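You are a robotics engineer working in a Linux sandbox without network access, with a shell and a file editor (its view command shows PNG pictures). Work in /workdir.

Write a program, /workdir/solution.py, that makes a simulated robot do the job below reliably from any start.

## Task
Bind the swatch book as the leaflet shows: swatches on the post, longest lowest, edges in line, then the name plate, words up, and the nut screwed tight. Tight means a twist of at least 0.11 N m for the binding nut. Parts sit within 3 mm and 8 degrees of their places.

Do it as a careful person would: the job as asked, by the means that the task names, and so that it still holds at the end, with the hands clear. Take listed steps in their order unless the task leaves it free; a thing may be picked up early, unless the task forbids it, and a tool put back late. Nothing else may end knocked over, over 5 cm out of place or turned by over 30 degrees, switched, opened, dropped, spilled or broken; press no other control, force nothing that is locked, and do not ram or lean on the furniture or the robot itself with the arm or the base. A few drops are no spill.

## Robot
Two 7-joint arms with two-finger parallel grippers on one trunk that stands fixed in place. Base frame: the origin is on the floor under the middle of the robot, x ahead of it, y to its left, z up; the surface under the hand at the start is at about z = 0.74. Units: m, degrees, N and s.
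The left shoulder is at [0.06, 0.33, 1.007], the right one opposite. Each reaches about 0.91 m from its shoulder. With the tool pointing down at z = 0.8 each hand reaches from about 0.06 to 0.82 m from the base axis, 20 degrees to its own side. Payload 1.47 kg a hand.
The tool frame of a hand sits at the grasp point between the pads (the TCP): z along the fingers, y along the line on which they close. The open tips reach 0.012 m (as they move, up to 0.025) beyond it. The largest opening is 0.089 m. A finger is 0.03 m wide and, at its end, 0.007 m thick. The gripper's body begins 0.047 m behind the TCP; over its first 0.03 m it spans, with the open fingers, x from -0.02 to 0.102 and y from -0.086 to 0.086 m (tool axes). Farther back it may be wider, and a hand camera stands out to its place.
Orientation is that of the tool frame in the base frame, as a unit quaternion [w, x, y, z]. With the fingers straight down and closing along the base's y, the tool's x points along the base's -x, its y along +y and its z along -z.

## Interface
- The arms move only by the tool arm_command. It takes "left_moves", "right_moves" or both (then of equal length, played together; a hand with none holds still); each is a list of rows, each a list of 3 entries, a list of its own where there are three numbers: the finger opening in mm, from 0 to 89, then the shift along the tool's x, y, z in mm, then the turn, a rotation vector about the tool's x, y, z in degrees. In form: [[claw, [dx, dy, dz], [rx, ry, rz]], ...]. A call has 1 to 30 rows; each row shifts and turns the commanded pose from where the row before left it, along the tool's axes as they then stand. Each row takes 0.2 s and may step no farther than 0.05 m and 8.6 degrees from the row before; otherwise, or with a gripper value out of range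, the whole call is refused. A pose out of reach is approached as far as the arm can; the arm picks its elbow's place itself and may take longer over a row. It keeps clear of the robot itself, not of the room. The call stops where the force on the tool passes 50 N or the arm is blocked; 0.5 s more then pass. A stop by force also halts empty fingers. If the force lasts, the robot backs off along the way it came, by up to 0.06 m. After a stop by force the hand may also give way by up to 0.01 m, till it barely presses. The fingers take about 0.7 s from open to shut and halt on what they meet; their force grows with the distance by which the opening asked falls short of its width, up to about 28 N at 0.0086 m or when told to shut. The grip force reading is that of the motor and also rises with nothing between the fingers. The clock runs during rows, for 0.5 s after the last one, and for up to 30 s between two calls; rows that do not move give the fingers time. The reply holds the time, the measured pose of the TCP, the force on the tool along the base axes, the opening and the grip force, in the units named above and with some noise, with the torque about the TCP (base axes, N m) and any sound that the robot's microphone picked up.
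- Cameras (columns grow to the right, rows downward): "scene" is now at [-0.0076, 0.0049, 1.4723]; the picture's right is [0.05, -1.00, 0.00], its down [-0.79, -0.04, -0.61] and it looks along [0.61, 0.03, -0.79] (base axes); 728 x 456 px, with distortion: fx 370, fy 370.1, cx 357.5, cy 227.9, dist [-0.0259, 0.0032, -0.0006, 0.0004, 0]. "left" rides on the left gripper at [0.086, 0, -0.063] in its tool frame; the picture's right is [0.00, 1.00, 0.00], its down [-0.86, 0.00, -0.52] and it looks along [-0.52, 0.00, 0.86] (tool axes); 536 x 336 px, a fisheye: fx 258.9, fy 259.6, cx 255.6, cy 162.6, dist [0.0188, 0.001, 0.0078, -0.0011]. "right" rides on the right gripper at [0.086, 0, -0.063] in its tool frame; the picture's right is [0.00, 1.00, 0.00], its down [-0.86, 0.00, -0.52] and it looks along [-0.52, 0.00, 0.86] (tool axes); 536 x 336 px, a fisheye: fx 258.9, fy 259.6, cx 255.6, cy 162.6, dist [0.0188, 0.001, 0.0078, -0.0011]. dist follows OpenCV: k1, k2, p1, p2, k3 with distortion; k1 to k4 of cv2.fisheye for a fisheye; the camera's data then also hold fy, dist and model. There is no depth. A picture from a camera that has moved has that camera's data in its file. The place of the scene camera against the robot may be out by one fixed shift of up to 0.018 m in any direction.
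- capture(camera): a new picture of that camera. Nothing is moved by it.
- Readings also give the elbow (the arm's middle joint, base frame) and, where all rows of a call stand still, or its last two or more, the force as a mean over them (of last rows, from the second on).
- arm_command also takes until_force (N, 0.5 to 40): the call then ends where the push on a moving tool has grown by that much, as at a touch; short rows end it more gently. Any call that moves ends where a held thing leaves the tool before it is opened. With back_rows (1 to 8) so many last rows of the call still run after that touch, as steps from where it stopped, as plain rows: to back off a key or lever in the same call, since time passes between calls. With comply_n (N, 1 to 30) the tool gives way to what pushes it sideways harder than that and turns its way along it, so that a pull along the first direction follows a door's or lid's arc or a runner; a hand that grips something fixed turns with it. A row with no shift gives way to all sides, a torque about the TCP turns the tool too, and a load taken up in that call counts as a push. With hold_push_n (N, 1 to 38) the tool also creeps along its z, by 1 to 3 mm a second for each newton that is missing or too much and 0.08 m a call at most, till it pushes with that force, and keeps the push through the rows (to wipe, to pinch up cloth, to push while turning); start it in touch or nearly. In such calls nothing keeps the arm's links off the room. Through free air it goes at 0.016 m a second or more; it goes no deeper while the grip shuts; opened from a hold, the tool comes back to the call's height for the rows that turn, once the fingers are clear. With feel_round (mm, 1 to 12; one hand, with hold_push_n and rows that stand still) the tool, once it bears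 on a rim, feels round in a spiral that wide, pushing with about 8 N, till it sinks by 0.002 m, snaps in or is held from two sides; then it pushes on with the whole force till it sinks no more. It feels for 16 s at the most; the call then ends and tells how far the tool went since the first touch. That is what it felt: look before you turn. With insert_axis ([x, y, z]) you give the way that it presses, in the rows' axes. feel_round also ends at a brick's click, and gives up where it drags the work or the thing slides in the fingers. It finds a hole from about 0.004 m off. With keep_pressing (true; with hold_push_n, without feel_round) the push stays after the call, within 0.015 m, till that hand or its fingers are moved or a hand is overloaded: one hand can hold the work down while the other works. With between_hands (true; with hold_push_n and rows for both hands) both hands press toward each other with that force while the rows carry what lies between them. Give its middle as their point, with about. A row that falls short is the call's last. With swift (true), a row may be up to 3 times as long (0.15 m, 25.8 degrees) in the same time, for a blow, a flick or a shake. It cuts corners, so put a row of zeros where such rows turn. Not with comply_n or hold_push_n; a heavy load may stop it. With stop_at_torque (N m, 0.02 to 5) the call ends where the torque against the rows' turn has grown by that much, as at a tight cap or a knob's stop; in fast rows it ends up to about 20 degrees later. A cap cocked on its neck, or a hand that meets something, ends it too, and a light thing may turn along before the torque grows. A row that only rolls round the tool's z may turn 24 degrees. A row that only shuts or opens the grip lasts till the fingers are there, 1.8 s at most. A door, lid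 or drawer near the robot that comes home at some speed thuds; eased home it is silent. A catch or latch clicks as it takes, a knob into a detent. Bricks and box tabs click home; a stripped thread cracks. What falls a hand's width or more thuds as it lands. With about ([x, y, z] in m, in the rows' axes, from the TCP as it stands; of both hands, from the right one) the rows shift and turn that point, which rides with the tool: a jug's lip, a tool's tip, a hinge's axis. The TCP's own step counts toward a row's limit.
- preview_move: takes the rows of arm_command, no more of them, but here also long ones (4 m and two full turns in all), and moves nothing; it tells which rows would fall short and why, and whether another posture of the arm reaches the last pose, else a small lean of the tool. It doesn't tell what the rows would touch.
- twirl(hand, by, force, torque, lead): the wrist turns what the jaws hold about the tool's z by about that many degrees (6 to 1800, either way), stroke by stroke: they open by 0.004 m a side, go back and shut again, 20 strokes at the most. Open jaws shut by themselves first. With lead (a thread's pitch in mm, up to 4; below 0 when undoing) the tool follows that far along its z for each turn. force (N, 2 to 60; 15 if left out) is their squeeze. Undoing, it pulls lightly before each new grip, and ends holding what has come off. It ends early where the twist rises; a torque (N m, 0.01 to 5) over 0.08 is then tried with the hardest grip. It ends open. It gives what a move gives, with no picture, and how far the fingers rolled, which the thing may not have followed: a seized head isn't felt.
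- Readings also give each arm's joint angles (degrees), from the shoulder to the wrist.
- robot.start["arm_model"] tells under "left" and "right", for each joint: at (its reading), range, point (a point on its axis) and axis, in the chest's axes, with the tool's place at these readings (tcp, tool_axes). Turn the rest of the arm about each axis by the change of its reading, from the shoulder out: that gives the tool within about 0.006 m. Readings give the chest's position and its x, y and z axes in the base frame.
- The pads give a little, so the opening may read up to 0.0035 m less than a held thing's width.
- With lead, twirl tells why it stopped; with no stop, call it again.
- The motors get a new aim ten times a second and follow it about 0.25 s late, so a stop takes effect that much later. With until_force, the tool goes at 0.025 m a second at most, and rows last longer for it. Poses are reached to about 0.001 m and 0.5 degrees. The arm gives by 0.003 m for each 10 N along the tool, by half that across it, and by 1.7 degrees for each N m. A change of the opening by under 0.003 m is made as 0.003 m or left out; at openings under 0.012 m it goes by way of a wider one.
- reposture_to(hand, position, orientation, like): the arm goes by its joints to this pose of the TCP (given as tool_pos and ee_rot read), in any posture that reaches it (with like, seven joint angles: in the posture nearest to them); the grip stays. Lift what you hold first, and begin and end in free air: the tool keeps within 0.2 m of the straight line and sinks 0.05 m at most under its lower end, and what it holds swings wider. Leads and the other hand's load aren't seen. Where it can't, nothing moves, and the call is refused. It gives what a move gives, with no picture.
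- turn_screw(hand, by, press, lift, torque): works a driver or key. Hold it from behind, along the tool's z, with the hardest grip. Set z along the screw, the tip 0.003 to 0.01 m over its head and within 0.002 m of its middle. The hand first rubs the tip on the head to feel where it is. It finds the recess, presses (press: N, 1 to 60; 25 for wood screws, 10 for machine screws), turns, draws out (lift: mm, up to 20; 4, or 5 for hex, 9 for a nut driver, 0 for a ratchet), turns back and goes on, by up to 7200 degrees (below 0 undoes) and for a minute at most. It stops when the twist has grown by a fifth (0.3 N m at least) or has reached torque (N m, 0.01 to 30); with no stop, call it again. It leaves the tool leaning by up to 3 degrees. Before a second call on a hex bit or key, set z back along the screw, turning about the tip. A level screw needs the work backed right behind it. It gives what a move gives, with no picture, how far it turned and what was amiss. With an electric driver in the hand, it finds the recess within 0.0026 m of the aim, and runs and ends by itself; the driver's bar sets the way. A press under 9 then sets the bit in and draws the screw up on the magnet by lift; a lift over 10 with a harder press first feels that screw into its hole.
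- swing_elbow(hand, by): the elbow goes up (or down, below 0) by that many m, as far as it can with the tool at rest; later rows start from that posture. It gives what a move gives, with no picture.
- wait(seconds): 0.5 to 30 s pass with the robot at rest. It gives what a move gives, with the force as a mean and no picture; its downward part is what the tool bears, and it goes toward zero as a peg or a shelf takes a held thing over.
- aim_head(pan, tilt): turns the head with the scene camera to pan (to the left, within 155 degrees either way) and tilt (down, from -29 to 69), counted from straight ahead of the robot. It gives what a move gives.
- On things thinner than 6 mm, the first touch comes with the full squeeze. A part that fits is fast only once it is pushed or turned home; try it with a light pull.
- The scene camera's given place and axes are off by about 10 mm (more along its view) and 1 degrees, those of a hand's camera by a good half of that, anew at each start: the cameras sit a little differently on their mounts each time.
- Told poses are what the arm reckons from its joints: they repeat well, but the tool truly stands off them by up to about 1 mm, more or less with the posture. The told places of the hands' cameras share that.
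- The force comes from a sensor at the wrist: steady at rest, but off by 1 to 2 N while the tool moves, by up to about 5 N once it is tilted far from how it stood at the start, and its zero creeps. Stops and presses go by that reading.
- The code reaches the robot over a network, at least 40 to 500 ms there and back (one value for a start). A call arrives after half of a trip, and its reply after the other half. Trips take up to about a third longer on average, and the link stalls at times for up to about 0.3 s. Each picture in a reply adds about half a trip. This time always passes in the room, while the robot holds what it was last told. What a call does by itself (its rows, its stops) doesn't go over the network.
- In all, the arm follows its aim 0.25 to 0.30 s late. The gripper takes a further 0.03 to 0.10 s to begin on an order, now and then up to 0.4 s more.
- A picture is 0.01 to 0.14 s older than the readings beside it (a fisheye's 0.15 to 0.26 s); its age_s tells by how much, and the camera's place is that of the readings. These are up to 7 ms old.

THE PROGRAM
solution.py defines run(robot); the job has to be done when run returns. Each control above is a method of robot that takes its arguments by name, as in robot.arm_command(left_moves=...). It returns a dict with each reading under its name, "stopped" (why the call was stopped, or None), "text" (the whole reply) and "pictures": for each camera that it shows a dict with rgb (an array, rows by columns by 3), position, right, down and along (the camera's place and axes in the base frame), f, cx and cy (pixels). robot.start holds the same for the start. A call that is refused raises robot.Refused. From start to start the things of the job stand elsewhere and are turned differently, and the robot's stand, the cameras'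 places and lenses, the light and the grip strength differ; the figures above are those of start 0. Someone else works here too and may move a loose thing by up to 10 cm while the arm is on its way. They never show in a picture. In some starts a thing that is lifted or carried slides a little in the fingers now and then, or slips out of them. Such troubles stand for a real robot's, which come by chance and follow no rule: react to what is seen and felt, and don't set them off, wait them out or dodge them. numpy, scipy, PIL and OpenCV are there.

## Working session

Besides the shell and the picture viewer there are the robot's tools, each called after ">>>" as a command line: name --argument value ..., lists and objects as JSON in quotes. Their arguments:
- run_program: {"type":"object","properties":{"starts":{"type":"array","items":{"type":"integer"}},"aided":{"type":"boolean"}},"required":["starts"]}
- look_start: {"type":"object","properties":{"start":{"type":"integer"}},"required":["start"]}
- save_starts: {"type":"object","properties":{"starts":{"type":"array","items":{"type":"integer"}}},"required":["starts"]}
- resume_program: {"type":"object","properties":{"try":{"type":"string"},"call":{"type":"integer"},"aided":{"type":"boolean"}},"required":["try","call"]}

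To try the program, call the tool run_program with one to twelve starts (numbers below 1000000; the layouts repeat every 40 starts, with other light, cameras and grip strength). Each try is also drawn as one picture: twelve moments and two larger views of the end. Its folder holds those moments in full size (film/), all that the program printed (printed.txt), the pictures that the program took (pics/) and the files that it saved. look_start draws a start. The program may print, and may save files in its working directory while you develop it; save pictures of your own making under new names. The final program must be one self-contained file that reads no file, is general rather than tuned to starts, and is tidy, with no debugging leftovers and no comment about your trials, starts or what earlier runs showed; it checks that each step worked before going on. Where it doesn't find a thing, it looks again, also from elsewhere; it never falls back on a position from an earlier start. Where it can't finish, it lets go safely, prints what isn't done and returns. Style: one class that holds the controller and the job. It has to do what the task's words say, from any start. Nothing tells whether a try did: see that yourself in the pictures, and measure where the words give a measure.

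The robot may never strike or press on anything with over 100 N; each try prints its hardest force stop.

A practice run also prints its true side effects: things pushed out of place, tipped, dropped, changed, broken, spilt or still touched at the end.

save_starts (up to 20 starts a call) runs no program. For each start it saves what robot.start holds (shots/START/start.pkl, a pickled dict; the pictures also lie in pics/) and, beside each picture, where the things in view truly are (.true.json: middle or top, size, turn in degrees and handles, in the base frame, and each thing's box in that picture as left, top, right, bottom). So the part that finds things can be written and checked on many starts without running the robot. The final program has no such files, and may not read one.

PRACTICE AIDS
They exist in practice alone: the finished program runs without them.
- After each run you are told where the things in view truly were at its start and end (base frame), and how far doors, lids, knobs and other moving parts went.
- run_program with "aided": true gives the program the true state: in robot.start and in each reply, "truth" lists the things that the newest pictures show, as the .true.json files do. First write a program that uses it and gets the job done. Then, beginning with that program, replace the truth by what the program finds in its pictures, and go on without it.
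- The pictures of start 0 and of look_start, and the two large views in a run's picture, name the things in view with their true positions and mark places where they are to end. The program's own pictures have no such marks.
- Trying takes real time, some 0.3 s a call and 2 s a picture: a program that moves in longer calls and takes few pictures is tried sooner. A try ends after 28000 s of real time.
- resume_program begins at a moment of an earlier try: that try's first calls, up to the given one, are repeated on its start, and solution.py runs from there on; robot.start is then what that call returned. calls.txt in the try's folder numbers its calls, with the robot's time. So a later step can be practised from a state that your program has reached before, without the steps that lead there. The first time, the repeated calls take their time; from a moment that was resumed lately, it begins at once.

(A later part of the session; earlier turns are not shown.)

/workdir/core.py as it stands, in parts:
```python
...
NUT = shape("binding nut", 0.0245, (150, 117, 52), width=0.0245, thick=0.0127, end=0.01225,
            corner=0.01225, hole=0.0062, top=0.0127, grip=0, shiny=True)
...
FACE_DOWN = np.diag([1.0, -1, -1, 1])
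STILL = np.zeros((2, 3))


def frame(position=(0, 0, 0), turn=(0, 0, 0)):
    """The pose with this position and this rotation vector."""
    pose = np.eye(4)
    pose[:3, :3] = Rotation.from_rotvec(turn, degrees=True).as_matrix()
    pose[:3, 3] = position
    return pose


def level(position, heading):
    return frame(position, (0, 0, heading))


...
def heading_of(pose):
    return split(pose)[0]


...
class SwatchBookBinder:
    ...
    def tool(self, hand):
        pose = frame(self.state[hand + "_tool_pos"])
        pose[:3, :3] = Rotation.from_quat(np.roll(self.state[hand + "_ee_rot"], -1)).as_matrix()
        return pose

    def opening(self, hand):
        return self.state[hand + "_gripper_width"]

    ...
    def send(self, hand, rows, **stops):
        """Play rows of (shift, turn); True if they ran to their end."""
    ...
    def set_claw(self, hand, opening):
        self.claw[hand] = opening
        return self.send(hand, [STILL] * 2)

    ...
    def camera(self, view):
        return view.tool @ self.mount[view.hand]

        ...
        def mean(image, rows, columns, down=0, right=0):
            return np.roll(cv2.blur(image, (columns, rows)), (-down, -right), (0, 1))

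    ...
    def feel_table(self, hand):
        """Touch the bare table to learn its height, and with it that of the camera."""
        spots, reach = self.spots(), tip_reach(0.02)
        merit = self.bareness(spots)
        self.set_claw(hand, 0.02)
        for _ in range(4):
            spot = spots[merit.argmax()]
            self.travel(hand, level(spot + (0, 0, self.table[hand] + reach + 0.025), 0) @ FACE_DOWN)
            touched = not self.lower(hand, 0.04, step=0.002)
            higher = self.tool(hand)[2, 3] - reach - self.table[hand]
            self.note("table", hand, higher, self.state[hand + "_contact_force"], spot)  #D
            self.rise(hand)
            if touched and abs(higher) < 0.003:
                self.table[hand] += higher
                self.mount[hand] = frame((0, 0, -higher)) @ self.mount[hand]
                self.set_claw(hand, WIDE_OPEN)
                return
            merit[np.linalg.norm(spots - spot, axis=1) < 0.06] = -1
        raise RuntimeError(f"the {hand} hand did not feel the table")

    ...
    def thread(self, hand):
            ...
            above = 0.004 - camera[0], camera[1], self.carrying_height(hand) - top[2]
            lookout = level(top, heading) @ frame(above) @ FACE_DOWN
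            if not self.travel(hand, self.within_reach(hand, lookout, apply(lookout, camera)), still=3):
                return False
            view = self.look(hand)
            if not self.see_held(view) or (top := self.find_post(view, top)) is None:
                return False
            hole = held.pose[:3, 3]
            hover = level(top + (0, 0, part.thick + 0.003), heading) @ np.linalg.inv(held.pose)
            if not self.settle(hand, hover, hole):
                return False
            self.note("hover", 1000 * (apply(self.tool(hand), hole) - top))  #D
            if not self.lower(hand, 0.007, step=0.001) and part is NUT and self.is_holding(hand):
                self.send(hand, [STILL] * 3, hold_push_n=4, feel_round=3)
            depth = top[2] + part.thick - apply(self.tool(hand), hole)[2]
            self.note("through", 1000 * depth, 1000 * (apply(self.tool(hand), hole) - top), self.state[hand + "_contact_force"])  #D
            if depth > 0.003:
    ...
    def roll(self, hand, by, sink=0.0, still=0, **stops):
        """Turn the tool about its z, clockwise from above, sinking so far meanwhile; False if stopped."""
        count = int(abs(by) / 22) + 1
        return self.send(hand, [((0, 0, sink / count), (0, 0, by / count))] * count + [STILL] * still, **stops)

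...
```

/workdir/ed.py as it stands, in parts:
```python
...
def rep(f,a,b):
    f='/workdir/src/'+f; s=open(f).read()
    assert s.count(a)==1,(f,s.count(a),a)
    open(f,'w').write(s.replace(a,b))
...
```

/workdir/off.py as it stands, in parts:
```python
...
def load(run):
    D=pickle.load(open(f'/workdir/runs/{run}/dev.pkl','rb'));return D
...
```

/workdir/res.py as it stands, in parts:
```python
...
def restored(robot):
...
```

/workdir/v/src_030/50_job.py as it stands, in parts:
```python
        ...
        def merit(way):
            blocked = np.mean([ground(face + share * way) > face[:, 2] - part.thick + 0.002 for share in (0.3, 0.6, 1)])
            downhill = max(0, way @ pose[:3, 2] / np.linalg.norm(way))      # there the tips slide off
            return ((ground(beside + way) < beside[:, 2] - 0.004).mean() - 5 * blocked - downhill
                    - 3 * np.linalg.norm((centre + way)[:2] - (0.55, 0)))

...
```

```bash
cd /workdir; cat src/30_eye.py; cat res.py; cat mk.sh; cat dev.py; cat r1.py; cat ed.py
```

```text
    # --------------------------------------------------------------- cameras

    def told_mount(self, hand):
        """The camera's pose in the tool frame, as the robot tells it."""
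        picture = self.state["pictures"][hand]
        camera = frame(picture["position"])
        axes = np.column_stack([picture[axis] for axis in ("right", "down", "along")])
        camera[:3, :3] = Rotation.from_matrix(axes).as_matrix()
        return np.linalg.inv(self.tool(hand)) @ camera

    def look(self, hand):
        """A picture of the hand's camera, with a mask of what the hand itself leaves free."""
        return self.make_view(hand, self.robot.capture(camera=hand)["pictures"][hand])

    def make_view(self, hand, picture):
        view = Record(hand=hand, lens=picture, tool=self.tool(hand),
                      rgb=picture["rgb"].astype(np.float32))
        view.free = np.zeros(view.rgb.shape[:2], np.float32)
        view.free[2:-12, 2:-2] = 1
        rows, columns = np.indices(view.free.shape)
        view.free[np.hypot(columns - picture["cx"], rows - picture["cy"]) > 1.08 * picture["f"]] = 0
        half, tip = self.opening(hand) / 2, tip_reach(self.opening(hand))
        for side in (1, -1):
            for thick, front, back in ((0.009, -0.001, 0.014), (0.015, 0.012, 0.04), (0.05, 0.036, 0.07)):
                self.hide(view, apply(view.tool, [(x, side * y, tip - z) for x in (-0.017, 0, 0.017)
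                                                  for y in (half - 0.001, half + thick)
                                                  for z in (front, back)]))
        return view

    def hide(self, view, points):
        """Take what these points span out of the view's mask."""
        hull = cv2.convexHull(np.round(self.project(view, points)).astype(np.int32))
        cv2.fillConvexPoly(view.free, hull, 0)

    def camera(self, view):
        return view.tool @ self.mount[view.hand]

    def project(self, view, points, camera=None):
        """The pixels at which the fisheye shows points of the base frame."""
        camera = self.camera(view) if camera is None else camera
        local, lens = (points - camera[:3, 3]) @ camera[:3, :3], view.lens
        radius = np.maximum(np.hypot(local[..., 0], local[..., 1]), 1e-9)
        angle = np.arctan2(radius, local[..., 2])
        scale = angle * np.polyval([*lens["dist"][3::-1], 1], np.minimum(angle, 1.4) ** 2) / radius
        return local[..., :2] * scale[..., None] * (lens["f"], lens["fy"]) + (lens["cx"], lens["cy"])

    @staticmethod
    def sample(image, pixels):
        grid = pixels.astype(np.float32).reshape(len(pixels), -1, 2)
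        values = cv2.remap(image, grid[..., 0], grid[..., 1], cv2.INTER_LINEAR)
        return values.reshape(pixels.shape[:-1] + image.shape[2:])

    def colours(self, view, points):
        """The colours seen at these points, and which of them are in free view."""
        pixels = self.project(view, points)
        return self.sample(view.rgb, pixels), self.sample(view.free, pixels) > 0.99

    def top_view(self, view, centre, radius, cell):
        """A square of the level plane through centre: rows along x, columns along y."""
        steps = np.arange(-round(radius / cell), round(radius / cell) + 1) * cell
        points = np.stack(np.meshgrid(steps, steps, [0], indexing="ij"), -1)[:, :, 0] + centre
        return (points, *self.colours(view, points))

    @staticmethod
    def tint(rgb):
        """Two hues and the brightness, on a scale on which light and shade only add."""
        red, green, blue = np.moveaxis(np.log(rgb + 12), -1, 0)
        return np.stack([red - green, blue - green, (red + green + blue) / 3], -1)

    def likeness(self, rgb, colour, hue=0.11, light=0.45):
        """From 0 to 1: how well colours agree with a given one, which may show paler or stronger."""
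        difference = (self.tint(rgb) - self.tint(colour)) / (hue, hue, light)
        paling = self.tint(colour) * (0.2 / hue, 0.2 / hue, 0)
        excused = (difference * paling).sum(-1) ** 2 / (1 + (paling ** 2).sum(-1))
        return np.exp(-0.5 * ((difference ** 2).sum(-1) - excused))

    def part_likeness(self, rgb, part):
        return self.likeness(rgb, part.colour, *((0.16, 0.8) if part.shiny else ()))

    def table_likeness(self, rgb, hand):
        return self.likeness(rgb, self.table_colour[hand], hue=0.07, light=0.6)

    def learn_table_colour(self, view):
        """The table's colour is the commonest one in the middle of the work space."""
        _, rgb, free = self.top_view(view, (0.6, 0, self.table[view.hand]), 0.24, 0.008)
        rgb = rgb[free]
        votes = self.likeness(rgb[None], rgb[::10, None], hue=0.03, light=0.3)
        self.table_colour[view.hand] = np.median(rgb[votes[votes.sum(1).argmax()] > 0.3], axis=0)

    # -------------------------------------------------------------- outlines

    def outline(self, part):
        """Points on a part's top edges, their normals, and which edge each is on (4: the hole).

        The label stands in for the board's far edge, which it outshines.
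        """
        x, y = part.length / 2 - part.corner, part.width / 2 - part.corner
        rim = []
        for edge, (a, b) in enumerate((((x, -y), (x, y)), ((x, y), (-x, y)),
                                       ((-x, y), (-x, -y)), ((-x, -y), (x, -y)))):
            count = int(np.hypot(a[0] - b[0], a[1] - b[1]) / 0.0025)
            rim += [(np.add(a, np.subtract(b, a) * (i + 0.5) / count), 90 * edge, edge)
                    for i in range(count)]
            arc = 2 if count else 8
            rim += [(np.array(b), 90 * (edge + (i + 0.5) / arc), (edge + 2 * i // arc) % 4)
                    for i in range(arc)]
        centres, angles, edges = (np.array(column) for column in zip(*rim))
        normals = np.column_stack([np.cos(np.radians(angles)), np.sin(np.radians(angles)), 0 * angles])
        points = np.column_stack([centres + (part.end - part.length / 2, 0), 0 * angles])
        points += part.corner * normals
        if part.hole:
            angles = np.arange(20) * np.pi / 10
            ring = np.column_stack([np.cos(angles), np.sin(angles), 0 * angles])
            points, normals = np.vstack([points, ring * part.hole / 2]), np.vstack([normals, -ring])
            edges = np.append(edges, [4] * 20)
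        if part is BOARD:
            label, kept = self.outline(LABEL), points[:, 0] > LABEL.end - LABEL.length
            points, normals = np.vstack([points[kept], label[0]]), np.vstack([normals[kept], label[1]])
            edges = np.append(edges[kept], [2] * len(label[2]))
        return points, normals, edges

    def find_edges(self, view, part, pose, span):
        """Across each point of the outline, the sharpest change of colour within span pixels."""
        points, normals, edges = self.outline(part)
        eye = apply(np.linalg.inv(pose), self.camera(view)[:3, 3])
        label = (edges == 2) & (part is BOARD)
        wall = np.outer((((eye - points) * normals).sum(1) > 0) & ~label, (0, 0, part.thick))

        def pixels(of):
            return self.project(view, apply(pose, of))

        along = pixels(points + 1e-4 * np.cross((0, 0, 1), normals)) - pixels(points)
        along /= np.linalg.norm(along, axis=1, keepdims=True)
        across = along[:, ::-1] * (-1, 1)
        wall_width = abs(((pixels(points - wall) - pixels(points)) * across).sum(1))
        if part.colour.max() < 60:      # a dark part's side wall cannot be told from its face
            points = points - wall
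        expected = pixels(points)
        offsets = np.arange(-span - 1.5, span + 1.6, 0.5)
        grid = (expected[:, None, None] + offsets[:, None, None] * across[:, None, None]
                + np.array([-1, 0, 1])[:, None] * along[:, None, None])
        profile = self.sample(view.rgb, grid).mean(2)
        change = np.linalg.norm(profile[:, 3:] - profile[:, :-3], axis=2)
        before, peak, after = change[:, :-2], change[:, 1:-1], change[:, 2:]
        offsets = offsets[1:-4] + 0.75
        colour = np.where(label[:, None], LABEL.colour, part.colour)[:, None]
        own = 0.2 + self.likeness(profile[:, :-5], colour, hue=0.16, light=0.8)
        merit = own * peak * (peak >= before) * (peak >= after) * np.exp(-(offsets / span) ** 2)
        best = np.arange(len(points)), merit.argmax(1)
        bend = np.minimum(before[best] - 2 * peak[best] + after[best], -1e-3)
        offset = offsets[best[1]] + 0.25 * np.clip((before[best] - after[best]) / bend, -1, 1)
        seen = self.sample(view.free, grid[:, [0, len(offsets) // 2, -1], 1]).min(1) > 0.99
        sharp = (merit[best] > 0) * np.clip(peak[best] / 8 - 0.75, 0, 1)
        return Record(points=points, edges=edges, across=across, seen=seen, sharp=sharp,
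                      pixels=expected + offset[:, None] * across, offset=offset, wall=wall_width,
                      weight=seen * sharp / (1 + (wall_width / 2) ** 2))

    def edge_errors(self, view, pose, found, camera=None):
        """By how many pixels a part at this pose misses the edges found."""
        pixels = self.project(view, apply(pose, found.points), camera)
        return ((pixels - found.pixels) * found.across).sum(1)

    def fit(self, views, part, pose, place=0.004, height=0.0, tilt=0.0, turn=10.0):
        """Fit a part's outline to the views, from a pose that may be off by about so much."""
        leeway = np.array([place, place, height, tilt, tilt, turn * (part is not NUT)]) + 1e-9
        widest = place * views[0].lens["f"] / np.linalg.norm(pose[:3, 3] - self.camera(views[0])[:3, 3])
        change = np.zeros(6)

        def changed(by):
            return pose @ frame(*np.split(by * leeway, 2))

        def errors(by):
            return np.concatenate([self.edge_errors(view, changed(by), edges) for view, edges in zip(views, found)])

        for share in (1, 0.7, 0.45, 0.25, 0):
            span = max(2, round(widest * share))
            found = [self.find_edges(view, part, changed(change), span) for view in views]
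            change = adjust(errors, change, np.concatenate([edges.weight for edges in found]), span / 4)
        return changed(change)

    def edge_support(self, view, part, pose):
        """From 0 to 1: how well the picture shows the near end, a side, the far end, a side, the hole."""
        found = self.find_edges(view, part, pose, 2)
        hits = found.sharp * (abs(found.offset) < 1 + found.wall / 2)
        sides = [hits[found.seen & (found.edges == edge)] for edge in range(5)]
        return np.array([side.sum() / max(len(side), 3) for side in sides])

    def support(self, view, part, pose, edges=(0, 1, 2, 3)):
        return self.edge_support(view, part, pose)[list(edges)].mean()

    def face_likeness(self, view, part, pose):
        """How well the top face has the part's colour."""
        rgb, free = self.colours(view, apply(pose, footprint(part, -0.004)))
        return self.part_likeness(rgb[free], part).mean() if free.any() else 0

    def hole_contrast(self, view, part, pose):
        """How much the place of the hole stands out from the face round it."""
        angles = np.arange(12) * np.pi / 6
        rings = np.multiply.outer((0.001, 0.002, 0.003, 0.0055),
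                                  np.column_stack([np.cos(angles), np.sin(angles), 0 * angles]))
        rgb, free = self.colours(view, apply(pose, rings))
        return np.linalg.norm(rgb[:3] - np.median(rgb[3], axis=0), axis=2).mean() if free.all() else None

    def words_contrast(self, view, pose):
        """How much darker the line of the name plate's words is than the face on both sides of it."""
        lines = [[(x, y, 0) for y in np.linspace(-0.02, 0.02, 41)] for x in (-0.0295, -0.0235, -0.0175)]
        before, words, after = self.tint(self.colours(view, apply(pose, lines))[0])[..., 2].mean(1)
        return (before + after) / 2 - words

    def layer_height(self, count):
        """Of the top of so many layers over the board's face."""
        return sum(part.thick for part in LAYERS[:count])

    def book_likeness(self, view, pose):
        """How well the label and each layer's free strip show their colours where they belong."""
        strips = [(LABEL.end - LABEL.length + 0.003, 0, LABEL.colour)]
        strips += [(part.end - part.length + 0.004, self.layer_height(i + 1), part.colour)
                   for i, part in enumerate(LAYERS[:self.stacked])]
        scores = []
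        for x, z, colour in strips:
            rgb, free = self.colours(view, apply(pose, [(x, y, z) for y in np.linspace(-0.02, 0.02, 9)]))
            scores.append(np.mean(self.likeness(rgb, colour, hue=0.14, light=0.6) * free))
        return np.array(scores)

    def fit_book(self, view, pose):
        """Fit the board from several starts: its edges are easily taken for the layers' beside them."""
        def shown(option):
            ends = [self.support(view, part, raised(option, self.layer_height(index + 1)), [2])
                    for index, part in enumerate(LAYERS[:self.stacked])]
            return self.support(view, BOARD, option) + np.mean([self.support(view, LABEL, option)] * 3 + ends)

        return max((self.fit([view], BOARD, pose @ frame((x, y, 0)), place=0.002, turn=1)
                    for x in (-0.004, 0, 0.004) for y in (-0.004, 0, 0.004)), key=shown)

    @staticmethod
    def turned_over(part, pose):
        """The poses that give the same outline as this one."""
        step = 90 if part is PLATE else 360 if part is NUT else 180
        return [centred(part, pose, level((0, 0, 0), turn)) for turn in range(0, 360, step)]

    def turn_hole_first(self, view, part, pose):
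        """Of the poses with the same outline, the one that has the hole, words or label right."""
        poses = self.turned_over(part, pose)
        if part is BOARD:
            return max(poses, key=lambda option: self.book_likeness(view, option).sum())
        if part is PLATE:
            return max(poses, key=lambda option: self.words_contrast(view, option))
        return max(poses, key=lambda option: self.hole_contrast(view, part, option) or 8)

    def candidates(self, view, part, centre, radius, headings):
        """Level poses round centre at which a top view looks like the part, best first."""
        cell = 0.001 if part is NUT else 0.002
        points, rgb, free = self.top_view(view, centre, radius + 0.6 * part.length, cell)
        rgb = cv2.GaussianBlur(rgb, (0, 0), 0.6)
        table = self.table_likeness(rgb, view.hand)
        inside = free * (1 - table if part is BOARD else self.part_likeness(rgb, part))
        slopes = [slope * free[..., None] for slope in np.gradient(self.tint(rgb) * (1.5, 1.5, 1), axis=(0, 1))]
        length, width, size = round(part.length / cell), round(part.width / cell), len(rgb)

        def mean(image, rows, columns, down=0, right=0):
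            return np.roll(cv2.blur(image, (columns, rows)), (-down, -right), (0, 1))

        found = []
        for heading in headings:
            cos, sin = np.cos(np.radians(heading)), np.sin(np.radians(heading))
            ends = (np.linalg.norm(cos * slopes[0] + sin * slopes[1], axis=2)
                    - np.linalg.norm(cos * slopes[1] - sin * slopes[0], axis=2)) / 0.05
            maps = np.dstack([np.clip(ends, 0, 1), np.clip(-ends, 0, 1), inside, table]).astype(np.float32)
            warp = cv2.getRotationMatrix2D((size // 2, size // 2), -float(heading), 1)
            ends, sides, face, around = cv2.split(cv2.warpAffine(maps, warp, (size, size)))
            ends, sides = cv2.dilate(ends, np.ones((3, 1))), cv2.dilate(sides, np.ones((1, 3)))
            score = sum(mean(ends, 1, width * 2 // 3, sign * length // 2, 0)
                        + mean(sides, length * 2 // 3, 1, 0, sign * width // 2) for sign in (1, -1)) / 4
            score *= mean(face, *((length - 4, width - 4) if part is not NUT else (17, 17)))
            if part is BOARD or part is NUT:
                score *= 0.25 + sum(mean(around, 3, width, sign * (length // 2 + 6), 0)
                                    + mean(around, length, 3, 0, sign * (width // 2 + 6))
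                                    for sign in (1, -1)) * 0.75 / 4
            for _ in range(2):
                _, best, _, (column, row) = cv2.minMaxLoc(score)
                cv2.circle(score, (column, row), width // 2, 0, -1)
                offset = (row - size // 2) * cell + part.length / 2 - part.end, (column - size // 2) * cell, 0
                found.append((best, level(centre, heading) @ frame(offset)))
        return distinct(part, found, 0.1)[:3]

    def has_face_of(self, view, part, pose):
        """Whether the view shows the part's label, words, dark hole or colour there."""
        if part is BOARD:
            return self.book_likeness(view, pose)[0] > 0.4
        if part is PLATE:
            return self.words_contrast(view, pose) > 0.05
        if part is NUT:
            return (self.hole_contrast(view, part, pose) or 0) > 25 or self.face_likeness(view, part, pose) > 0.45
        return self.face_likeness(view, part, pose) > 0.15

    def is_shown(self, view, part, pose):
        """Whether the view shows the part there. Light parts stand out, so more is asked of them."""
        edges = self.edge_support(view, part, pose)[:4]
        return (edges.min() > 0.3 and edges.mean() > (0.92 if part.colour.mean() > 130 else 0.75)
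                and self.has_face_of(view, part, pose))

    def find(self, view, part, centre, radius, headings=None, slack=0.003):
        """The part's pose if it shows within radius of centre (its top's middle), else None."""
        if headings is None or part is NUT:
            headings = [0] if part is NUT else range(0, 180, 4)
        best, best_score = None, 0
        for score, pose in self.candidates(view, part, centre, radius, headings):
            pose = self.fit([view], part, self.turn_hole_first(view, part, pose), height=slack)
            pose = self.turn_hole_first(view, part, pose)
            score *= self.support(view, part, pose) ** 2
            if score > best_score and abs(pose[2, 3] - centre[2]) < 2 * slack + 0.002 and self.is_shown(view, part, pose):
                best, best_score = pose, score
        return best

    def fit_aslant(self, views, part, pose):
        """Fit a part that may lean on something, starting from several tilts."""
        tilts = [(0, 0, 0), (18, 0, 0), (-18, 0, 0), (0, 12, 0), (0, -12, 0)]
        poses = [self.fit(views, part, centred(part, pose, frame(turn=tilt)), place=0.006, height=0.01, tilt=10)
                 for tilt in tilts]
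        pose = max(poses, key=lambda option: sum(self.support(view, part, option) for view in views))
        return self.turn_hole_first(views[-1], part, pose)

    def find_post(self, view, near):
        """The top of the post, seen from straight above as the middle of rings; None if unseen."""
        cell = 0.00015
        points, rgb, free = self.top_view(view, near, 0.009, cell)
        radii = np.hypot(*np.mgrid[-30:31, -30:31]) * cell
        rings = [np.exp(-((radii - radius) / 0.0002) ** 2) for radius in np.arange(0.0015, 0.0037, 0.0003)]
        means = np.array([cv2.filter2D(rgb, -1, ring / ring.sum()) for ring in rings])
        contrast = np.sqrt((np.diff(means, axis=0) ** 2).sum((0, 3)))
        brass = self.likeness(cv2.blur(rgb, (17, 17)), POST.colour, hue=0.25, light=1.0)
        merit = contrast * (brass > 0.4) * ndimage.binary_erosion(free, iterations=24)
        best = np.unravel_index(merit.argmax(), merit.shape)
        self.note("post", 1000 * (points[best] - near)[:2], merit[best], brass[best], rgb[best])  #D
        return points[best] if merit[best] > 12 else None

    def crooked_layers(self, view, share):
        """The names of the layers whose free end lies aside by over this share of what is allowed."""
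        names = []
        for index, part in enumerate(LAYERS):
            pose = raised(self.places[BOARD.name], self.layer_height(index + 1))
            radius = part.length - part.end - (0.004 if part is PLATE else 0.007)
            allowed = radius * min(np.radians(ALLOWED.turn), ALLOWED.shift / (part.length / 2 - part.end))
            rgb = self.colours(view, apply(pose, [(-radius, y, 0) for y in np.linspace(-0.045, 0.045, 91)]))[0]
            own = self.likeness(rgb, np.median(rgb[35:56], axis=0), hue=0.07, light=0.3)
            scores = np.convolve(own, [-1] * 6 + [1] * 49 + [-1] * 6, "valid")      # by the mm
            fine = abs(np.linspace(-0.015, 0.015, 31)) < share * allowed + 0.0005
            self.note("line", part.name, scores.argmax() - 15, scores[fine].max(), scores[~fine].max())  #D
            if scores[~fine].max() > scores[fine].max() + 0.5:
                names.append(part.name)
        return names

    def find_nut(self, view):
        """The pose of the nut on the post; None if it does not show there."""
        book = self.places[BOARD.name]
        down = self.layer_height(len(LAYERS)) + NUT.thick
        poses = [self.fit([view], NUT, raised(book, down + gap), place=0.003, height=0.002) for gap in (0, 0.003, 0.006)]
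        pose = max(poses, key=lambda option: self.support(view, NUT, option, range(5)))
        self.note("nut", 1000 * (pose - raised(book, down))[:3, 3], np.array([self.support(view, NUT, pose, [e]) for e in range(5)]), self.face_likeness(view, NUT, pose))  #D
        shown = self.support(view, NUT, pose) > (0.55 if self.face_likeness(view, NUT, pose) > 0.2 else 0.8)
        return pose if shown and apart(pose, book) < 0.004 else None
"usage: res.py RUN SHOT body.py -> solution.py that restores the state at that shot; prints the call number"
import sys,pickle,subprocess,numpy as np
run,i,body=sys.argv[1],int(sys.argv[2]),sys.argv[3]
D=pickle.load(open(f'/workdir/runs/{run}/dev.pkl','rb'));s=D['shots'][i];me=D['me']
L=lambda d:'{'+','.join(f'{k!r}:np.array({np.asarray(v).tolist()})' for k,v in d.items())+'}'
h=s['held'];hand=s['hand']
code=f'''
def restored(robot):
    class D2(Dev):
        def measure_arm(s,h): return Record(**{{k:np.array(v) for k,v in {({h:{k:np.asarray(v).tolist() for k,v in a.__dict__.items()} for h,a in me['arms'].items()})!r}[h].items()}})
        def told_mount(s,h): return {L(me['mount'])}[h]
    if 'left_tool_pos' not in robot.start: robot.start.update(robot.wait(seconds=0.5))
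    b=D2(robot);b.table={ {k:float(v) for k,v in me['table'].items()} };b.table_colour={L(me['table_colour'])};b.places={L(s['places'])};b.stacked={s['stacked']}
    b.fixtures=[np.array(f) for f in {[f.tolist() for f in me['fixtures']]}];b.area=np.array({None if me['area'] is None else me['area'].tolist()});b.book_place=b.places[BOARD.name] if {me['book_place'] is not None and 'bring_book' not in s['tag'] and 'bring_book/pick' not in s['tag']} else None
    b.homes={L(me.get('homes',{}))};b.far={float(me.get('far',0.8))}
    if not b.homes: b.fixtures=[];b.map_work_space()
'''
if h: code+=f"    part=[p for p in LAYERS+[NUT,BOARD] if p.name=={h.part.name!r}][0];b.held[{hand!r}]=Record(part=part,width={h.width},ready=True,height={h.height},pose=np.array({h.pose.tolist()}));b.claw[{hand!r}]=part.width-0.006\n"
code+='    return b\n'
open('/workdir/v/restored.py','w').write(code)
subprocess.run(['/workdir/mk.sh','dev.py','v/restored.py',body])
calls=[l.split() for l in open(f'/workdir/runs/{run}/calls.txt') if 'capture' in l]
print('call',int(calls[len(calls)-len(D['shots'])+i][0])-1,'hand',hand,s['tag'],'stacked',s['stacked'])
#!/bin/bash
# usage: mk.sh [extra files]  -> solution.py
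cd /workdir; cat src/*.py > core.py; cat core.py "$@" > solution.py


import pickle, time, traceback
np.set_printoptions(precision=2, suppress=True, linewidth=200)
KEYS = {p.name: ('s%d' % round(p.length * 1000) if 'swatch' in p.name else p.name) for p in PARTS}
class Dev(SwatchBookBinder):
    def __init__(s, robot):
        s.log = open('dev.txt', 'w'); s.shots = []; s.truth = robot.start.get('truth'); s.known = {}
        s.t0 = time.time()
        super().__init__(robot)
    def note(s, *a):
        print('%.0f' % s.state['time'], *[np.round(x, 4) if isinstance(x, float) else x for x in a], file=s.log, flush=True)
    def look(s, hand):
        r = s.robot.capture(camera=hand); s.truth = r.get('truth')
        v = s.make_view(hand, r['pictures'][hand])
        tag = '/'.join(f.name for f in traceback.extract_stack()[-4:-1])
        s.shots.append(dict(hand=hand, tag=tag, pic=r['pictures'][hand], state={k: x for k, x in s.state.items() if k not in ('pictures', 'truth', 'text', 'arm_model')}, truth=s.truth,
                            mount=s.mount[hand].copy(), table=s.table[hand], stacked=s.stacked, places=dict(s.places), held=s.held[hand] and Record(**s.held[hand].__dict__), colour=dict(s.table_colour), claw=dict(s.claw)))
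        ch = []
        for x in s.truth or []:
            if 'size' not in x: continue
            k = x['name']
            if k == 'leather swatch': k = 's%d' % round(1000 * max(x['size'][:2]))
            elif k == 'swatch rest': k = 'restL' if x['centre'][1] > 0 else 'restR'
            now = np.array([*(1000 * np.array(x['centre'])), x['yaw'], x['tilt']])
            if k in s.known and (abs(now - s.known[k])[[0, 1, 2, 4]].max() > 3 or abs(wrap(now[3] - s.known[k][3])) > 3): ch.append('%s%s' % (k, np.round(now).astype(int).tolist())); s.known[k] = now
            s.known.setdefault(k, now)
        s.note('look', len(s.shots) - 1, hand, tag, 'j', *np.round(s.state[hand + '_joint angles']).astype(int), *ch)
        return v
    def reposture(s, hand, goal):
        s.note('reposture', hand, goal[:3, 3], s.state[hand + '_joint angles']); super().reposture(hand, goal)
    def send(s, hand, rows, **k):
        r = super().send(hand, rows, **k)
        if not r: s.note('stop', hand, traceback.extract_stack()[-3].name, s.state['stopped'].split(':', 1)[-1][:70], 'F', s.state[hand + '_contact_force'], 'p', s.state[hand + '_tool_pos'])
        for l in s.state['text'].split('\n'):
            if any(w in l for w in ('sound', 'thud', 'crack', 'click', 'short', 'heard', 'microphone')): s.note('TEXT', l[:200])
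        return r
    def dump(s):
        st = {k: x for k, x in s.robot.start.items()}
        pickle.dump(dict(shots=s.shots, start=st, me={k: x for k, x in s.__dict__.items() if k not in ('robot', 'log', 'shots', 'state')}), open('dev.pkl', 'wb'))
        s.note('end real', time.time() - s.t0, 'cpu', time.process_time())
    def tr(s, hand, t=''):
        T = s.robot.capture(camera=hand).get('truth') or []
        s.note(t, 'tcp', np.round(1000 * s.tool(hand)[:3, 3], 1), 'hd %.0f' % heading_of(s.tool(hand) @ FACE_DOWN), 'F', s.state[hand + '_contact_force'], 'T', s.state[hand + '_torque'], 'w', s.opening(hand),
               [(x['name'][-5:], [round(1000 * c) for c in x['centre']], x['yaw'], x['tilt']) for x in T if x['name'] in ('binding nut', 'back board', 'name plate')])
    def T(s, hand, part, t=''):
        T = s.robot.capture(camera=hand).get('truth') or []
        x = [x for x in T if 'size' in x and (x['name'] == part.name or x['name'] == 'leather swatch' and 'swatch' in part.name and abs(max(x['size'][:2]) - part.length) < 0.004)]
        s.note(t, part.name, 'tcp', np.round(1000 * s.tool(hand)[:3, 3], 1), 'F', s.state[hand + '_contact_force'], 'w', s.opening(hand), s.state[hand + '_gripper_force'], [([round(1000 * c) for c in y['centre']], y['yaw'], y['tilt']) for y in x])
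        return x[0] if x else None
def run(robot):
    b = Dev(robot)
    try:
        b.run()
    finally:
        b.dump()
import sys
def rep(f,a,b):
    f='/workdir/src/'+f; s=open(f).read()
    assert s.count(a)==1,(f,s.count(a),a)
    open(f,'w').write(s.replace(a,b))
H,A,E,S,J='10_head.py','20_arm.py','30_eye.py','40_survey.py','50_job.py'
def cut(f,start,end,new):
    p='/workdir/src/'+f;s=open(p).read()
    i=s.index(start);j=s.index(end,i+1) if end else len(s)
    open(p,'w').write(s[:i]+new+s[j:])
```

```bash
cd /workdir; cp -r src v/src_033; python3 - <<'E'
from ed import *
rep(E,"if merit[best] > 12 else None","if merit[best] > 6 else None")
rep(J,"""        for _ in range(4):
            above = 0.004 - camera[0]""","""        for aside in AIMS:
            above = 0.004 - camera[0]""")
rep(J,"hover = level(top + (0, 0, part.thick + 0.003), heading) @ np.linalg.inv(held.pose)","hover = level(top, heading) @ frame((*aside, part.thick + 0.003)) @ np.linalg.inv(held.pose)")
rep(H,"STILL = np.zeros((2, 3))\n","STILL = np.zeros((2, 3))\n# Where a hole is aimed, from the post's middle as it is seen, while it does not go on.\nAIMS = 0.0008 * np.array([(0, 0), (0, 0), (1, 0), (-1, 0), (0, 1), (0, -1), (2, 0), (-2, 0)])\n")
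E
sed -n 345,385p runs/033_start60/calls.txt | cut -c1-220; grep -n "stroke\|twists\|bound\|steady" runs/033_start60/dev.txt | cut -c1-250
```

```text
345 710.8 s arm_command
346 713.5 s arm_command
347 715.4 s arm_command
348 718.3 s arm_command
349 719.5 s arm_command
350 721.0 s arm_command
351 723.7 s arm_command
352 725.3 s arm_command
353 728.0 s arm_command
354 729.5 s arm_command
355 732.3 s arm_command
356 734.2 s arm_command
357 737.0 s arm_command
358 738.1 s arm_command
359 739.6 s arm_command
360 741.0 s arm_command
361 742.5 s arm_command
362 743.7 s arm_command
363 745.2 s arm_command
364 747.0 s arm_command
365 748.7 s arm_command
366 750.4 s arm_command
367 752.2 s arm_command
368 753.9 s arm_command
369 755.6 s arm_command
370 757.4 s arm_command
371 759.1 s arm_command
372 760.8 s arm_command
373 762.6 s arm_command
374 764.3 s arm_command
375 766.1 s arm_command
376 767.8 s arm_command
377 769.6 s arm_command
378 771.1 s arm_command
379 772.4 s arm_command
380 773.9 s arm_command
381 777.3 s arm_command
382 779.8 s arm_command
383 780.2 s capture
384 782.4 s arm_command
385 786.1 s arm_command
209:614 steady 0.0006 0.1782 True [-0.49  0.03 -0.4 ] [7.2, 30.5, 22.1, 119.7, 64.6, 14.9, -106.8]
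212:626 stroke False [-0.2  0.3 -0.8] [0.3, -0.3, 0.0] [0.01, -0.02, 0.01] [-2.5, -0.3, 9.6] -3.9
213:636 stroke False [ 0.2  0.5 -0.4] [-1.5, 2.2, 1.9] [0.07, -0.05, -0.03] [-2.4, -0.4, 9.2] -4.5
214:647 stroke False [ 0.5  0.2 -0.1] [0.3, 0.1, 0.0] [0.02, -0.04, -0.01] [-2.5, -0.4, 9.4] -3.9
215:656 stroke False [ 0.5  0.6 -1.6] [0.0, 0.1, 0.1] [-0.03, -0.02, 0.0] [-2.1, -0.4, 10.7] -3.2
216:665 stroke False [-0.   0.1 -1. ] [0.2, 2.0, -0.1] [-0.05, -0.02, -0.02] [-2.1, -0.6, 10.7] -3.7
217:675 stroke False [-0.5 -0.4 -0.3] [1.3, -0.2, 1.5] [0.01, -0.03, -0.01] [-1.7, 0.0, 9.9] -3.9
218:685 stroke False [-0.7  0.6 -0.2] [-1.0, 1.6, -0.1] [-0.02, -0.02, 0.0] [-1.4, 0.0, 9.0] -4.0
219:694 stroke False [-0.5  0.6 -0.9] [-0.9, 2.1, 0.0] [-0.01, -0.02, -0.02] [-2.1, -0.4, 10.3] -3.9
220:704 stroke False [ 0.3  0.5 -0.6] [-1.5, 2.4, 2.0] [0.0, -0.03, 0.0] [-1.7, -0.4, 10.0] -4.3
221:714 stroke False [ 0.7  0.1 -0.5] [-1.4, 3.5, 1.3] [-0.01, 0.01, 0.01] [-1.5, -0.5, 10.0] -4.1
222:724 stroke False [-0.1 -0.4 -0.1] [0.9, 0.9, -0.2] [0.06, -0.08, -0.01] [-2.4, -1.2, 10.7] -4.5
223:732 stroke False [-0.6 -0.  -1. ] [-2.7, 1.6, 3.1] [0.06, -0.03, 0.03] [-1.9, -0.9, 10.1] -4.1
225:741 stroke True [-0.1  0.8  0.1] [-0.7, 0.0, -0.2] [0.03, -0.02, -0.08] [-1.8, -0.6, 10.0] 142.8
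226:770 twists [ 0.    0.   -0.03  0.    0.12  0.08  0.1   0.13  0.07 -0.08  0.13  0.12  0.08  0.03  0.1   0.1 ]
239:780 bound 0.13 0.0003 []
```

```bash
cd /workdir; ls runs/033_start60; python3 - <<'E'
import pickle
D=pickle.load(open('runs/033_start60/dev.pkl','rb'))
s=D['shots'][-1]
for x in s['truth']: print(x)
print(len(D['shots']))
for i,s in enumerate(D['shots'][-6:]): print(len(D['shots'])-6+i,s['tag'],s['hand'])
E
for r in runs/03[23]_start*; do echo -n "$r "; grep twists $r/dev.txt | cut -c1-200 | tr '\n' ' '; grep -m1 "gripped black" $r/dev.txt | cut -d' ' -f5-6; done
```

```text
calls.txt
dev.pkl
dev.txt
film
film.png
pics
printed.txt
solution.py
{'name': 'back board', 'centre': [0.573, 0.039, 0.762], 'size': [0.179, 0.058, 0.044], 'yaw': -100.0, 'tilt': 0, 'foot_top_z': [0.74, 0.784]}
{'name': 'leather swatch', 'centre': [0.575, 0.048, 0.746], 'size': [0.154, 0.05, 0.003], 'yaw': -101.0, 'tilt': 0, 'foot_top_z': [0.745, 0.748]}
{'name': 'leather swatch', 'centre': [0.575, 0.054, 0.749], 'size': [0.141, 0.05, 0.003], 'yaw': -100.0, 'tilt': 0, 'foot_top_z': [0.748, 0.751]}
{'name': 'leather swatch', 'centre': [0.576, 0.061, 0.752], 'size': [0.128, 0.05, 0.003], 'yaw': -100.0, 'tilt': 0, 'foot_top_z': [0.751, 0.754]}
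{'name': 'leather swatch', 'centre': [0.578, 0.067, 0.755], 'size': [0.115, 0.05, 0.003], 'yaw': -100.0, 'tilt': 0, 'foot_top_z': [0.754, 0.757]}
{'name': 'leather swatch', 'centre': [0.579, 0.074, 0.758], 'size': [0.102, 0.05, 0.003], 'yaw': -100.0, 'tilt': 0, 'foot_top_z': [0.757, 0.76]}
{'name': 'leather swatch', 'centre': [0.58, 0.08, 0.761], 'size': [0.089, 0.05, 0.003], 'yaw': -100.0, 'tilt': 0, 'foot_top_z': [0.76, 0.763]}
{'name': 'leather swatch', 'centre': [0.581, 0.087, 0.764], 'size': [0.076, 0.05, 0.003], 'yaw': -100.0, 'tilt': 0, 'foot_top_z': [0.763, 0.766]}
{'name': 'leather swatch', 'centre': [0.582, 0.093, 0.767], 'size': [0.063, 0.05, 0.003], 'yaw': -100.0, 'tilt': 0, 'foot_top_z': [0.766, 0.769]}
{'name': 'name plate', 'centre': [0.583, 0.1, 0.771], 'size': [0.049, 0.05, 0.004], 'yaw': -100.0, 'tilt': 0, 'foot_top_z': [0.769, 0.773]}
{'name': 'binding nut', 'centre': [0.585, 0.108, 0.779], 'size': [0.025, 0.025, 0.013], 'yaw': -114.0, 'tilt': 0, 'foot_top_z': [0.773, 0.786]}
{'name': 'brown mailer left front ear', 'centre': [0.456, -0.471, 0.741], 'handles': [[0.46, -0.453, 0.741]], 'moves': 'turns', 'axis': [1.0, 0.0, 0.0], 'pivot': [0.454, -0.495, 0.741], 'now': -0.0, 'shut_open': [90.0, 0.0]}
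{'name': 'plate block', 'centre': [0.475, 0.056, 0.748], 'size': [0.06, 0.026, 0.016], 'yaw': -101.0, 'tilt': 0, 'foot_top_z': [0.74, 0.756]}
{'name': 'brown mailer left outer wall', 'centre': [0.54, -0.46, 0.741], 'moves': 'turns', 'axis': [1.0, 0.0, 0.0], 'pivot': [0.54, -0.492, 0.741], 'now': -0.0, 'shut_open': [90.0, 0.0]}
{'name': 'brown mailer left wall top', 'centre': [0.54, -0.425, 0.741], 'moves': 'turns', 'axis': [1.0, 0.0, 0.0], 'pivot': [0.54, -0.429, 0.741], 'now': 0.0, 'shut_open': [90.0, 0.0]}
{'name': 'brown mailer left inner wall', 'centre': [0.54, -0.391, 0.741], 'handles': [[0.54, -0.368, 0.741]], 'moves': 'turns', 'axis': [1.0, 0.0, 0.0], 'pivot': [0.54, -0.422, 0.741], 'now': 0.0, 'shut_open': [90.0, 0.0]}
46
40 run/add/thread left
41 add/inspect/look_at left
42 bind/inspect/look_at left
43 bind/inspect/look_at left
44 run/bind/screw left
45 bind/inspect/look_at left
runs/032_start41 0.0495 16.5
runs/032_start44 847 twists [ 0.    0.    0.03  0.07  0.08 -0.02  0.05  0.18  0.17] 0.05 20.8
runs/032_start46 844 twists [0.   0.   0.01 0.04 0.15 0.14 0.14 0.15 0.02 0.04 0.17 0.2 ] 0.0496 24.5
runs/032_start47 806 twists [ 0.    0.   -0.01  0.03  0.09  0.13  0.22  0.17] 944 twists [ 0.    0.    0.13  0.17  0.11  0.09 -0.05  0.19] 0.0495 16.1
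runs/032_start49 830 twists [0.   0.   0.17 0.23] 0.0497 15.9
runs/032_start50 858 twists [ 0.    0.    0.07  0.09  0.11  0.12  0.24  0.12 -0.03  0.    0.24] 0.05 16.9
runs/032_start51 814 twists [ 0.    0.   -0.09  0.02  0.17  0.11  0.11  0.11  0.01  0.02  0.14  0.12  0.01 -0.01  0.06  0.09] 0.0496 16.2
runs/032_start52 698 twists [ 0.    0.    0.06  0.05  0.19  0.15  0.12  0.06 -0.02  0.16] 0.0497 16.0
runs/032_start53 701 twists [0.   0.   0.09 0.16 0.17] 0.0497 16.6
runs/032_start54 794 twists [ 0.    0.   -0.04  0.13  0.23  0.23] 0.0496 16.7
runs/033_start52 0.0497 16.2
runs/033_start55 0.0498 16.2
runs/033_start56 780 twists [ 0.    0.    0.09  0.14  0.13  0.07  0.03 -0.05  0.12  0.12  0.09  0.03  0.11  0.11  0.12  0.02] 0.0499 12.4
runs/033_start57 800 twists [0.   0.   0.14 0.11 0.16 0.13 0.07 0.01 0.18] 0.0496 16.2
runs/033_start59 782 twists [ 0.    0.   -0.02  0.03  0.17  0.14  0.11  0.15  0.03  0.12  0.16] 0.0497 16.5
runs/033_start60 770 twists [ 0.    0.   -0.03  0.    0.12  0.08  0.1   0.13  0.07 -0.08  0.13  0.12  0.08  0.03  0.1   0.1 ] 0.0495 12.9
runs/033_start61 0.0496 16.5
runs/033_start62 788 twists [0.   0.   0.09 0.14 0.15 0.08 0.02 0.14 0.06 0.09 0.08 0.1  0.17 0.13 0.09 0.06] 0.0496 12.6
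runs/033_start63 805 twists [ 0.    0.    0.08  0.06  0.12  0.11  0.07  0.05 -0.07  0.2   0.15  0.06  0.    0.15  0.08  0.11] 0.0496 13.5
runs/033_start64 0.0497 19.7
runs/033_start66 766 twists [0.   0.   0.12 0.09 0.08 0.13 0.21 0.12 0.05 0.12 0.17] 0.0497 13.7
runs/033_start67 0.0497 16.8
```

```bash
cd /workdir; cat > x_tw.py <<'E'
def run(robot):
    b=restored(robot)
    hand,helper='left','right'
    b.claw[hand]=0;b.claw[helper]=0
    def nut():
        T=robot.capture(camera=hand).get('truth') or []
        return [(x['name'][-5:],x['yaw']) for x in T if x['name'] in('binding nut','back board')]
    def tz(n=4):
        r=[]
        for _ in range(n):
            b.send(hand,[STILL]*2); r.append(b.state[hand+'_torque'][2])
        return r
    print('start',b.state[hand+'_torque'],b.opening(hand),b.state[hand+'_gripper_force'],nut())
    print(tz(4))
    b.set_claw(hand,NUT.width+0.009)
    b.roll(hand,-60)
    print('open',tz(10),nut())
    for _ in range(3):
        b.state=robot.wait(seconds=2); print('wait',b.state[hand+'_torque'])
    b.set_claw(hand,0)
    print('shut',tz(3),b.opening(hand),b.state[hand+'_gripper_force'],nut())
    for i in range(20):
        b.roll(hand,4,still=2)
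        t=tz(3)
        print(i,'%.0f'%heading_of(b.tool(hand)@FACE_DOWN),t,'%.3f'%np.mean(t),b.opening(hand),b.state[hand+'_gripper_force'],b.state[hand+'_contact_force'],nut())
    b.set_claw(hand,NUT.width+0.009)
    b.roll(hand,-80)
    print('open',tz(3),nut())
    b.state=robot.twirl(hand=hand,by=90,force=60,torque=0.25,lead=1)
    print(b.state['text']);print(nut())
E
python3 res.py 033_start60 44 x_tw.py; sed -n 355,362p runs/033_start60/calls.txt
```

```text
call 297 hand left run/bind/screw stacked 10
355 732.3 s arm_command
356 734.2 s arm_command
357 737.0 s arm_command
358 738.1 s arm_command
359 739.6 s arm_command
360 741.0 s arm_command
361 742.5 s arm_command
362 743.7 s arm_command
```

>>> resume_program --try "033_start60" --call 358 --aided true

```text
start 60: the program ran to its end; ended at 936 s after 134 calls; force stops 0; side effects: sw back is still touched; picture: runs/034_start60/film.png
truly, at the start (base frame, m): back board middle [0.571, 0.038, 0.762], turned -100.0 degrees; leather swatch middle [0.608, -0.153, 0.758], turned -88.0 degrees; leather swatch middle [0.54, 0.25, 0.758], turned -95.0 degrees; leather swatch middle [0.452, -0.158, 0.758], turned -88.0 degrees; leather swatch middle [0.695, 0.237, 0.758], turned -95.0 degrees; leather swatch middle [0.462, 0.257, 0.758], turned -95.0 degrees; leather swatch middle [0.686, -0.15, 0.758], turned -88.0 degrees; leather swatch middle [0.617, 0.244, 0.758], turned -95.0 degrees; leather swatch middle [0.53, -0.155, 0.758], turned -88.0 degrees; name plate middle [0.475, 0.056, 0.758], turned -101.0 degrees; binding nut middle [0.405, 0.036, 0.746], turned -113.0 degrees; plate block middle [0.475, 0.056, 0.748], turned -101.0 degrees; swatch rest middle [0.579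, 0.247, 0.748], turned -95.0 degrees; swatch rest middle [0.569, -0.154, 0.748], turned -88.0 degrees; brown mailer left inner wall middle [0.54, -0.391, 0.741], turned to 0.0 degrees (shut 90.0, open 0.0); brown mailer left wall top middle [0.54, -0.425, 0.741], turned to 0.0 degrees (shut 90.0, open 0.0)
truly, at the end (base frame, m): back board middle [0.574, 0.039, 0.762], turned -101.0 degrees; leather swatch middle [0.575, 0.048, 0.746], turned -101.0 degrees; leather swatch middle [0.576, 0.054, 0.749], turned -101.0 degrees; leather swatch middle [0.577, 0.061, 0.752], turned -101.0 degrees; leather swatch middle [0.579, 0.067, 0.755], turned -101.0 degrees; leather swatch middle [0.58, 0.074, 0.758], turned -101.0 degrees; leather swatch middle [0.581, 0.08, 0.761], turned -101.0 degrees; leather swatch middle [0.582, 0.087, 0.764], turned -101.0 degrees; leather swatch middle [0.583, 0.093, 0.767], turned -101.0 degrees; name plate middle [0.585, 0.1, 0.771], turned -101.0 degrees; binding nut middle [0.587, 0.108, 0.779], turned -115.0 degrees; swatch rest middle [0.569, -0.154, 0.748], turned -88.0 degrees; plate block middle [0.475, 0.056, 0.748], turned -101.0 degrees; swatch rest middle [0.578, 0.247, 0.748], turned -95.0 degrees; leaflet middle [0.865, 0.131, 0.873], turned -88.0 degrees; brown mailer left inner wall middle [0.54, -0.391, 0.741], turned to 0.0 degrees (shut 90.0, open 0.0)
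truly, parts that move: brown mailer left inner wall turns from 90 (shut) to 0 (open) degrees: 0 at the start, 0 to 0 on the way, 0 at the end; brown mailer left wall top turns from 90 (shut) to 0 (open) degrees: 0 at the start, 0 to 0 on the way, 0 at the end; brown mailer left front ear turns from 90 (shut) to 0 (open) degrees: -0 at the start, -0 to -0 on the way, -0 at the end; brown mailer left outer wall turns from 90 (shut) to 0 (open) degrees: -0 at the start, -0 to -0 on the way, -0 at the end; brown mailer front wall turns from 90 (shut) to 0 (open) degrees: 0 at the start, 0 to 0 on the way, 0 at the end
9 [0.02, 0.01, 0.02] 0.017 0.0242 26.1 [0.8, 3.4, -0.1] [('board', -101.0), ('g nut', -86.0)]
6 165 [0.03, 0.01, 0.04] 0.027 0.0242 26.0 [0.6, 2.9, -0.4] [('board', -101.0), ('g nut', -90.0)]
7 161 [0.04, 0.05, 0.04] 0.043 0.0242 25.7 [1.1, 3.2, -0.1] [('board', -101.0), ('g nut', -93.0)]
8 157 [0.07, 0.02, 0.05] 0.047 0.0242 25.7 [1.8, 2.8, -0.3] [('board', -101.0), ('g nut', -97.0)]
9 153 [0.07, 0.02, 0.07] 0.053 0.0246 26.0 [0.6, 2.7, -0.2] [('board', -101.0), ('g nut', -101.0)]
10 149 [0.1, 0.08, 0.07] 0.083 0.0246 26.6 [0.7, 3.0, -0.4] [('board', -101.0), ('g nut', -104.0)]
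11 145 [0.13, 0.09, 0.1] 0.107 0.0246 25.4 [1.1, 2.5, -0.4] [('board', -101.0), ('g nut', -107.0)]
12 141 [0.12, 0.1, 0.07] 0.097 0.0246 25.7 [0.8, 2.7, -0.3] [('board', -101.0), ('g nut', -110.0)]
13 137 [0.19, 0.09, 0.11] 0.130 0.0246 26.8 [0.9, 2.7, -0.4] [('board', -101.0), ('g nut', -113.0)]
14 133 [0.12, 0.08, 0.05] 0.083 0.025 26.6 [0.3, 3.2, -0.4] [('board', -101.0), ('g nut', -113.0)]
15 129 [0.11, 0.04, 0.04] 0.063 0.025 26.0 [0.9, 3.4, -0.4] [('board', -100.0), ('g nut', -113.0)]
16 125 [0.07, 0.02, 0.01] 0.033 0.025 26.4 [1.4, 2.9, -0.5] [('board', -100.0), ('g nut', -114.0)]
17 121 [-0.04, -0.07, -0.03] -0.047 0.025 25.9 [0.9, 3.0, -0.5] [('board', -100.0), ('g nut', -113.0)]
18 117 [-0.02, -0.03, -0.03] -0.027 0.0246 25.7 [0.8, -1.4, -0.6] [('board', -100.0), ('g nut', -113.0)]
19 113 [0.02, 0.02, -0.02] 0.007 0.0246 25.8 [0.1, 0.1, -0.3] [('board', -100.0), ('g nut', -113.0)]
open [-0.02, -0.02, -0.02] [('board', -100.0), ('g nut', -113.0)]
time: 935.4
left_tool_pos: [0.5862, 0.108, 0.8019]
left_ee_rot: [0.001, 0.681, 0.732, 0.0]
left_contact_force: [0.1, -0.2, -0.4]
left_mean force: [0.32, 0.14, -0.66]
left_torque: [0.0, 0.02, -0.01]
left_gripper_width: 0.0378
left_gripper_force: 0.1
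left_joint angles: [75.2, 58.6, -69.0, 99.0, 59.8, 67.4, 82.4]
left_elbow: [0.1738, 0.091, 1.1438]
right_tool_pos: [0.5581, -0.0419, 0.7735]
right_ee_rot: [-0.172, 0.781, 0.547, 0.25]
right_contact_force: [-2.4, -1.0, 10.4]
right_mean force: [-2.27, -0.95, 10.33]
right_still pressing with: 10
right_torque: [0.02, -0.07, -0.09]
right_gripper_width: 0.0
right_gripper_force: 20.1
right_joint angles: [6.7, 31.0, 22.7, 119.2, 65.0, 14.4, -107.5]
right_elbow: [0.2491, -0.287, 1.2329]
chest position: [-0.0002, 0.0001, 1.0069]
chest axes: [[1.0, 0.0, 0.0002], [0.0, 1.0, 0.0], [-0.0002, 0.0, 1.0]]
head pan, tilt: [8.7, 52.3]
fingers rolled: 90.0
strokes: 4
[('board', -101.0), ('g nut', -115.0)]
```

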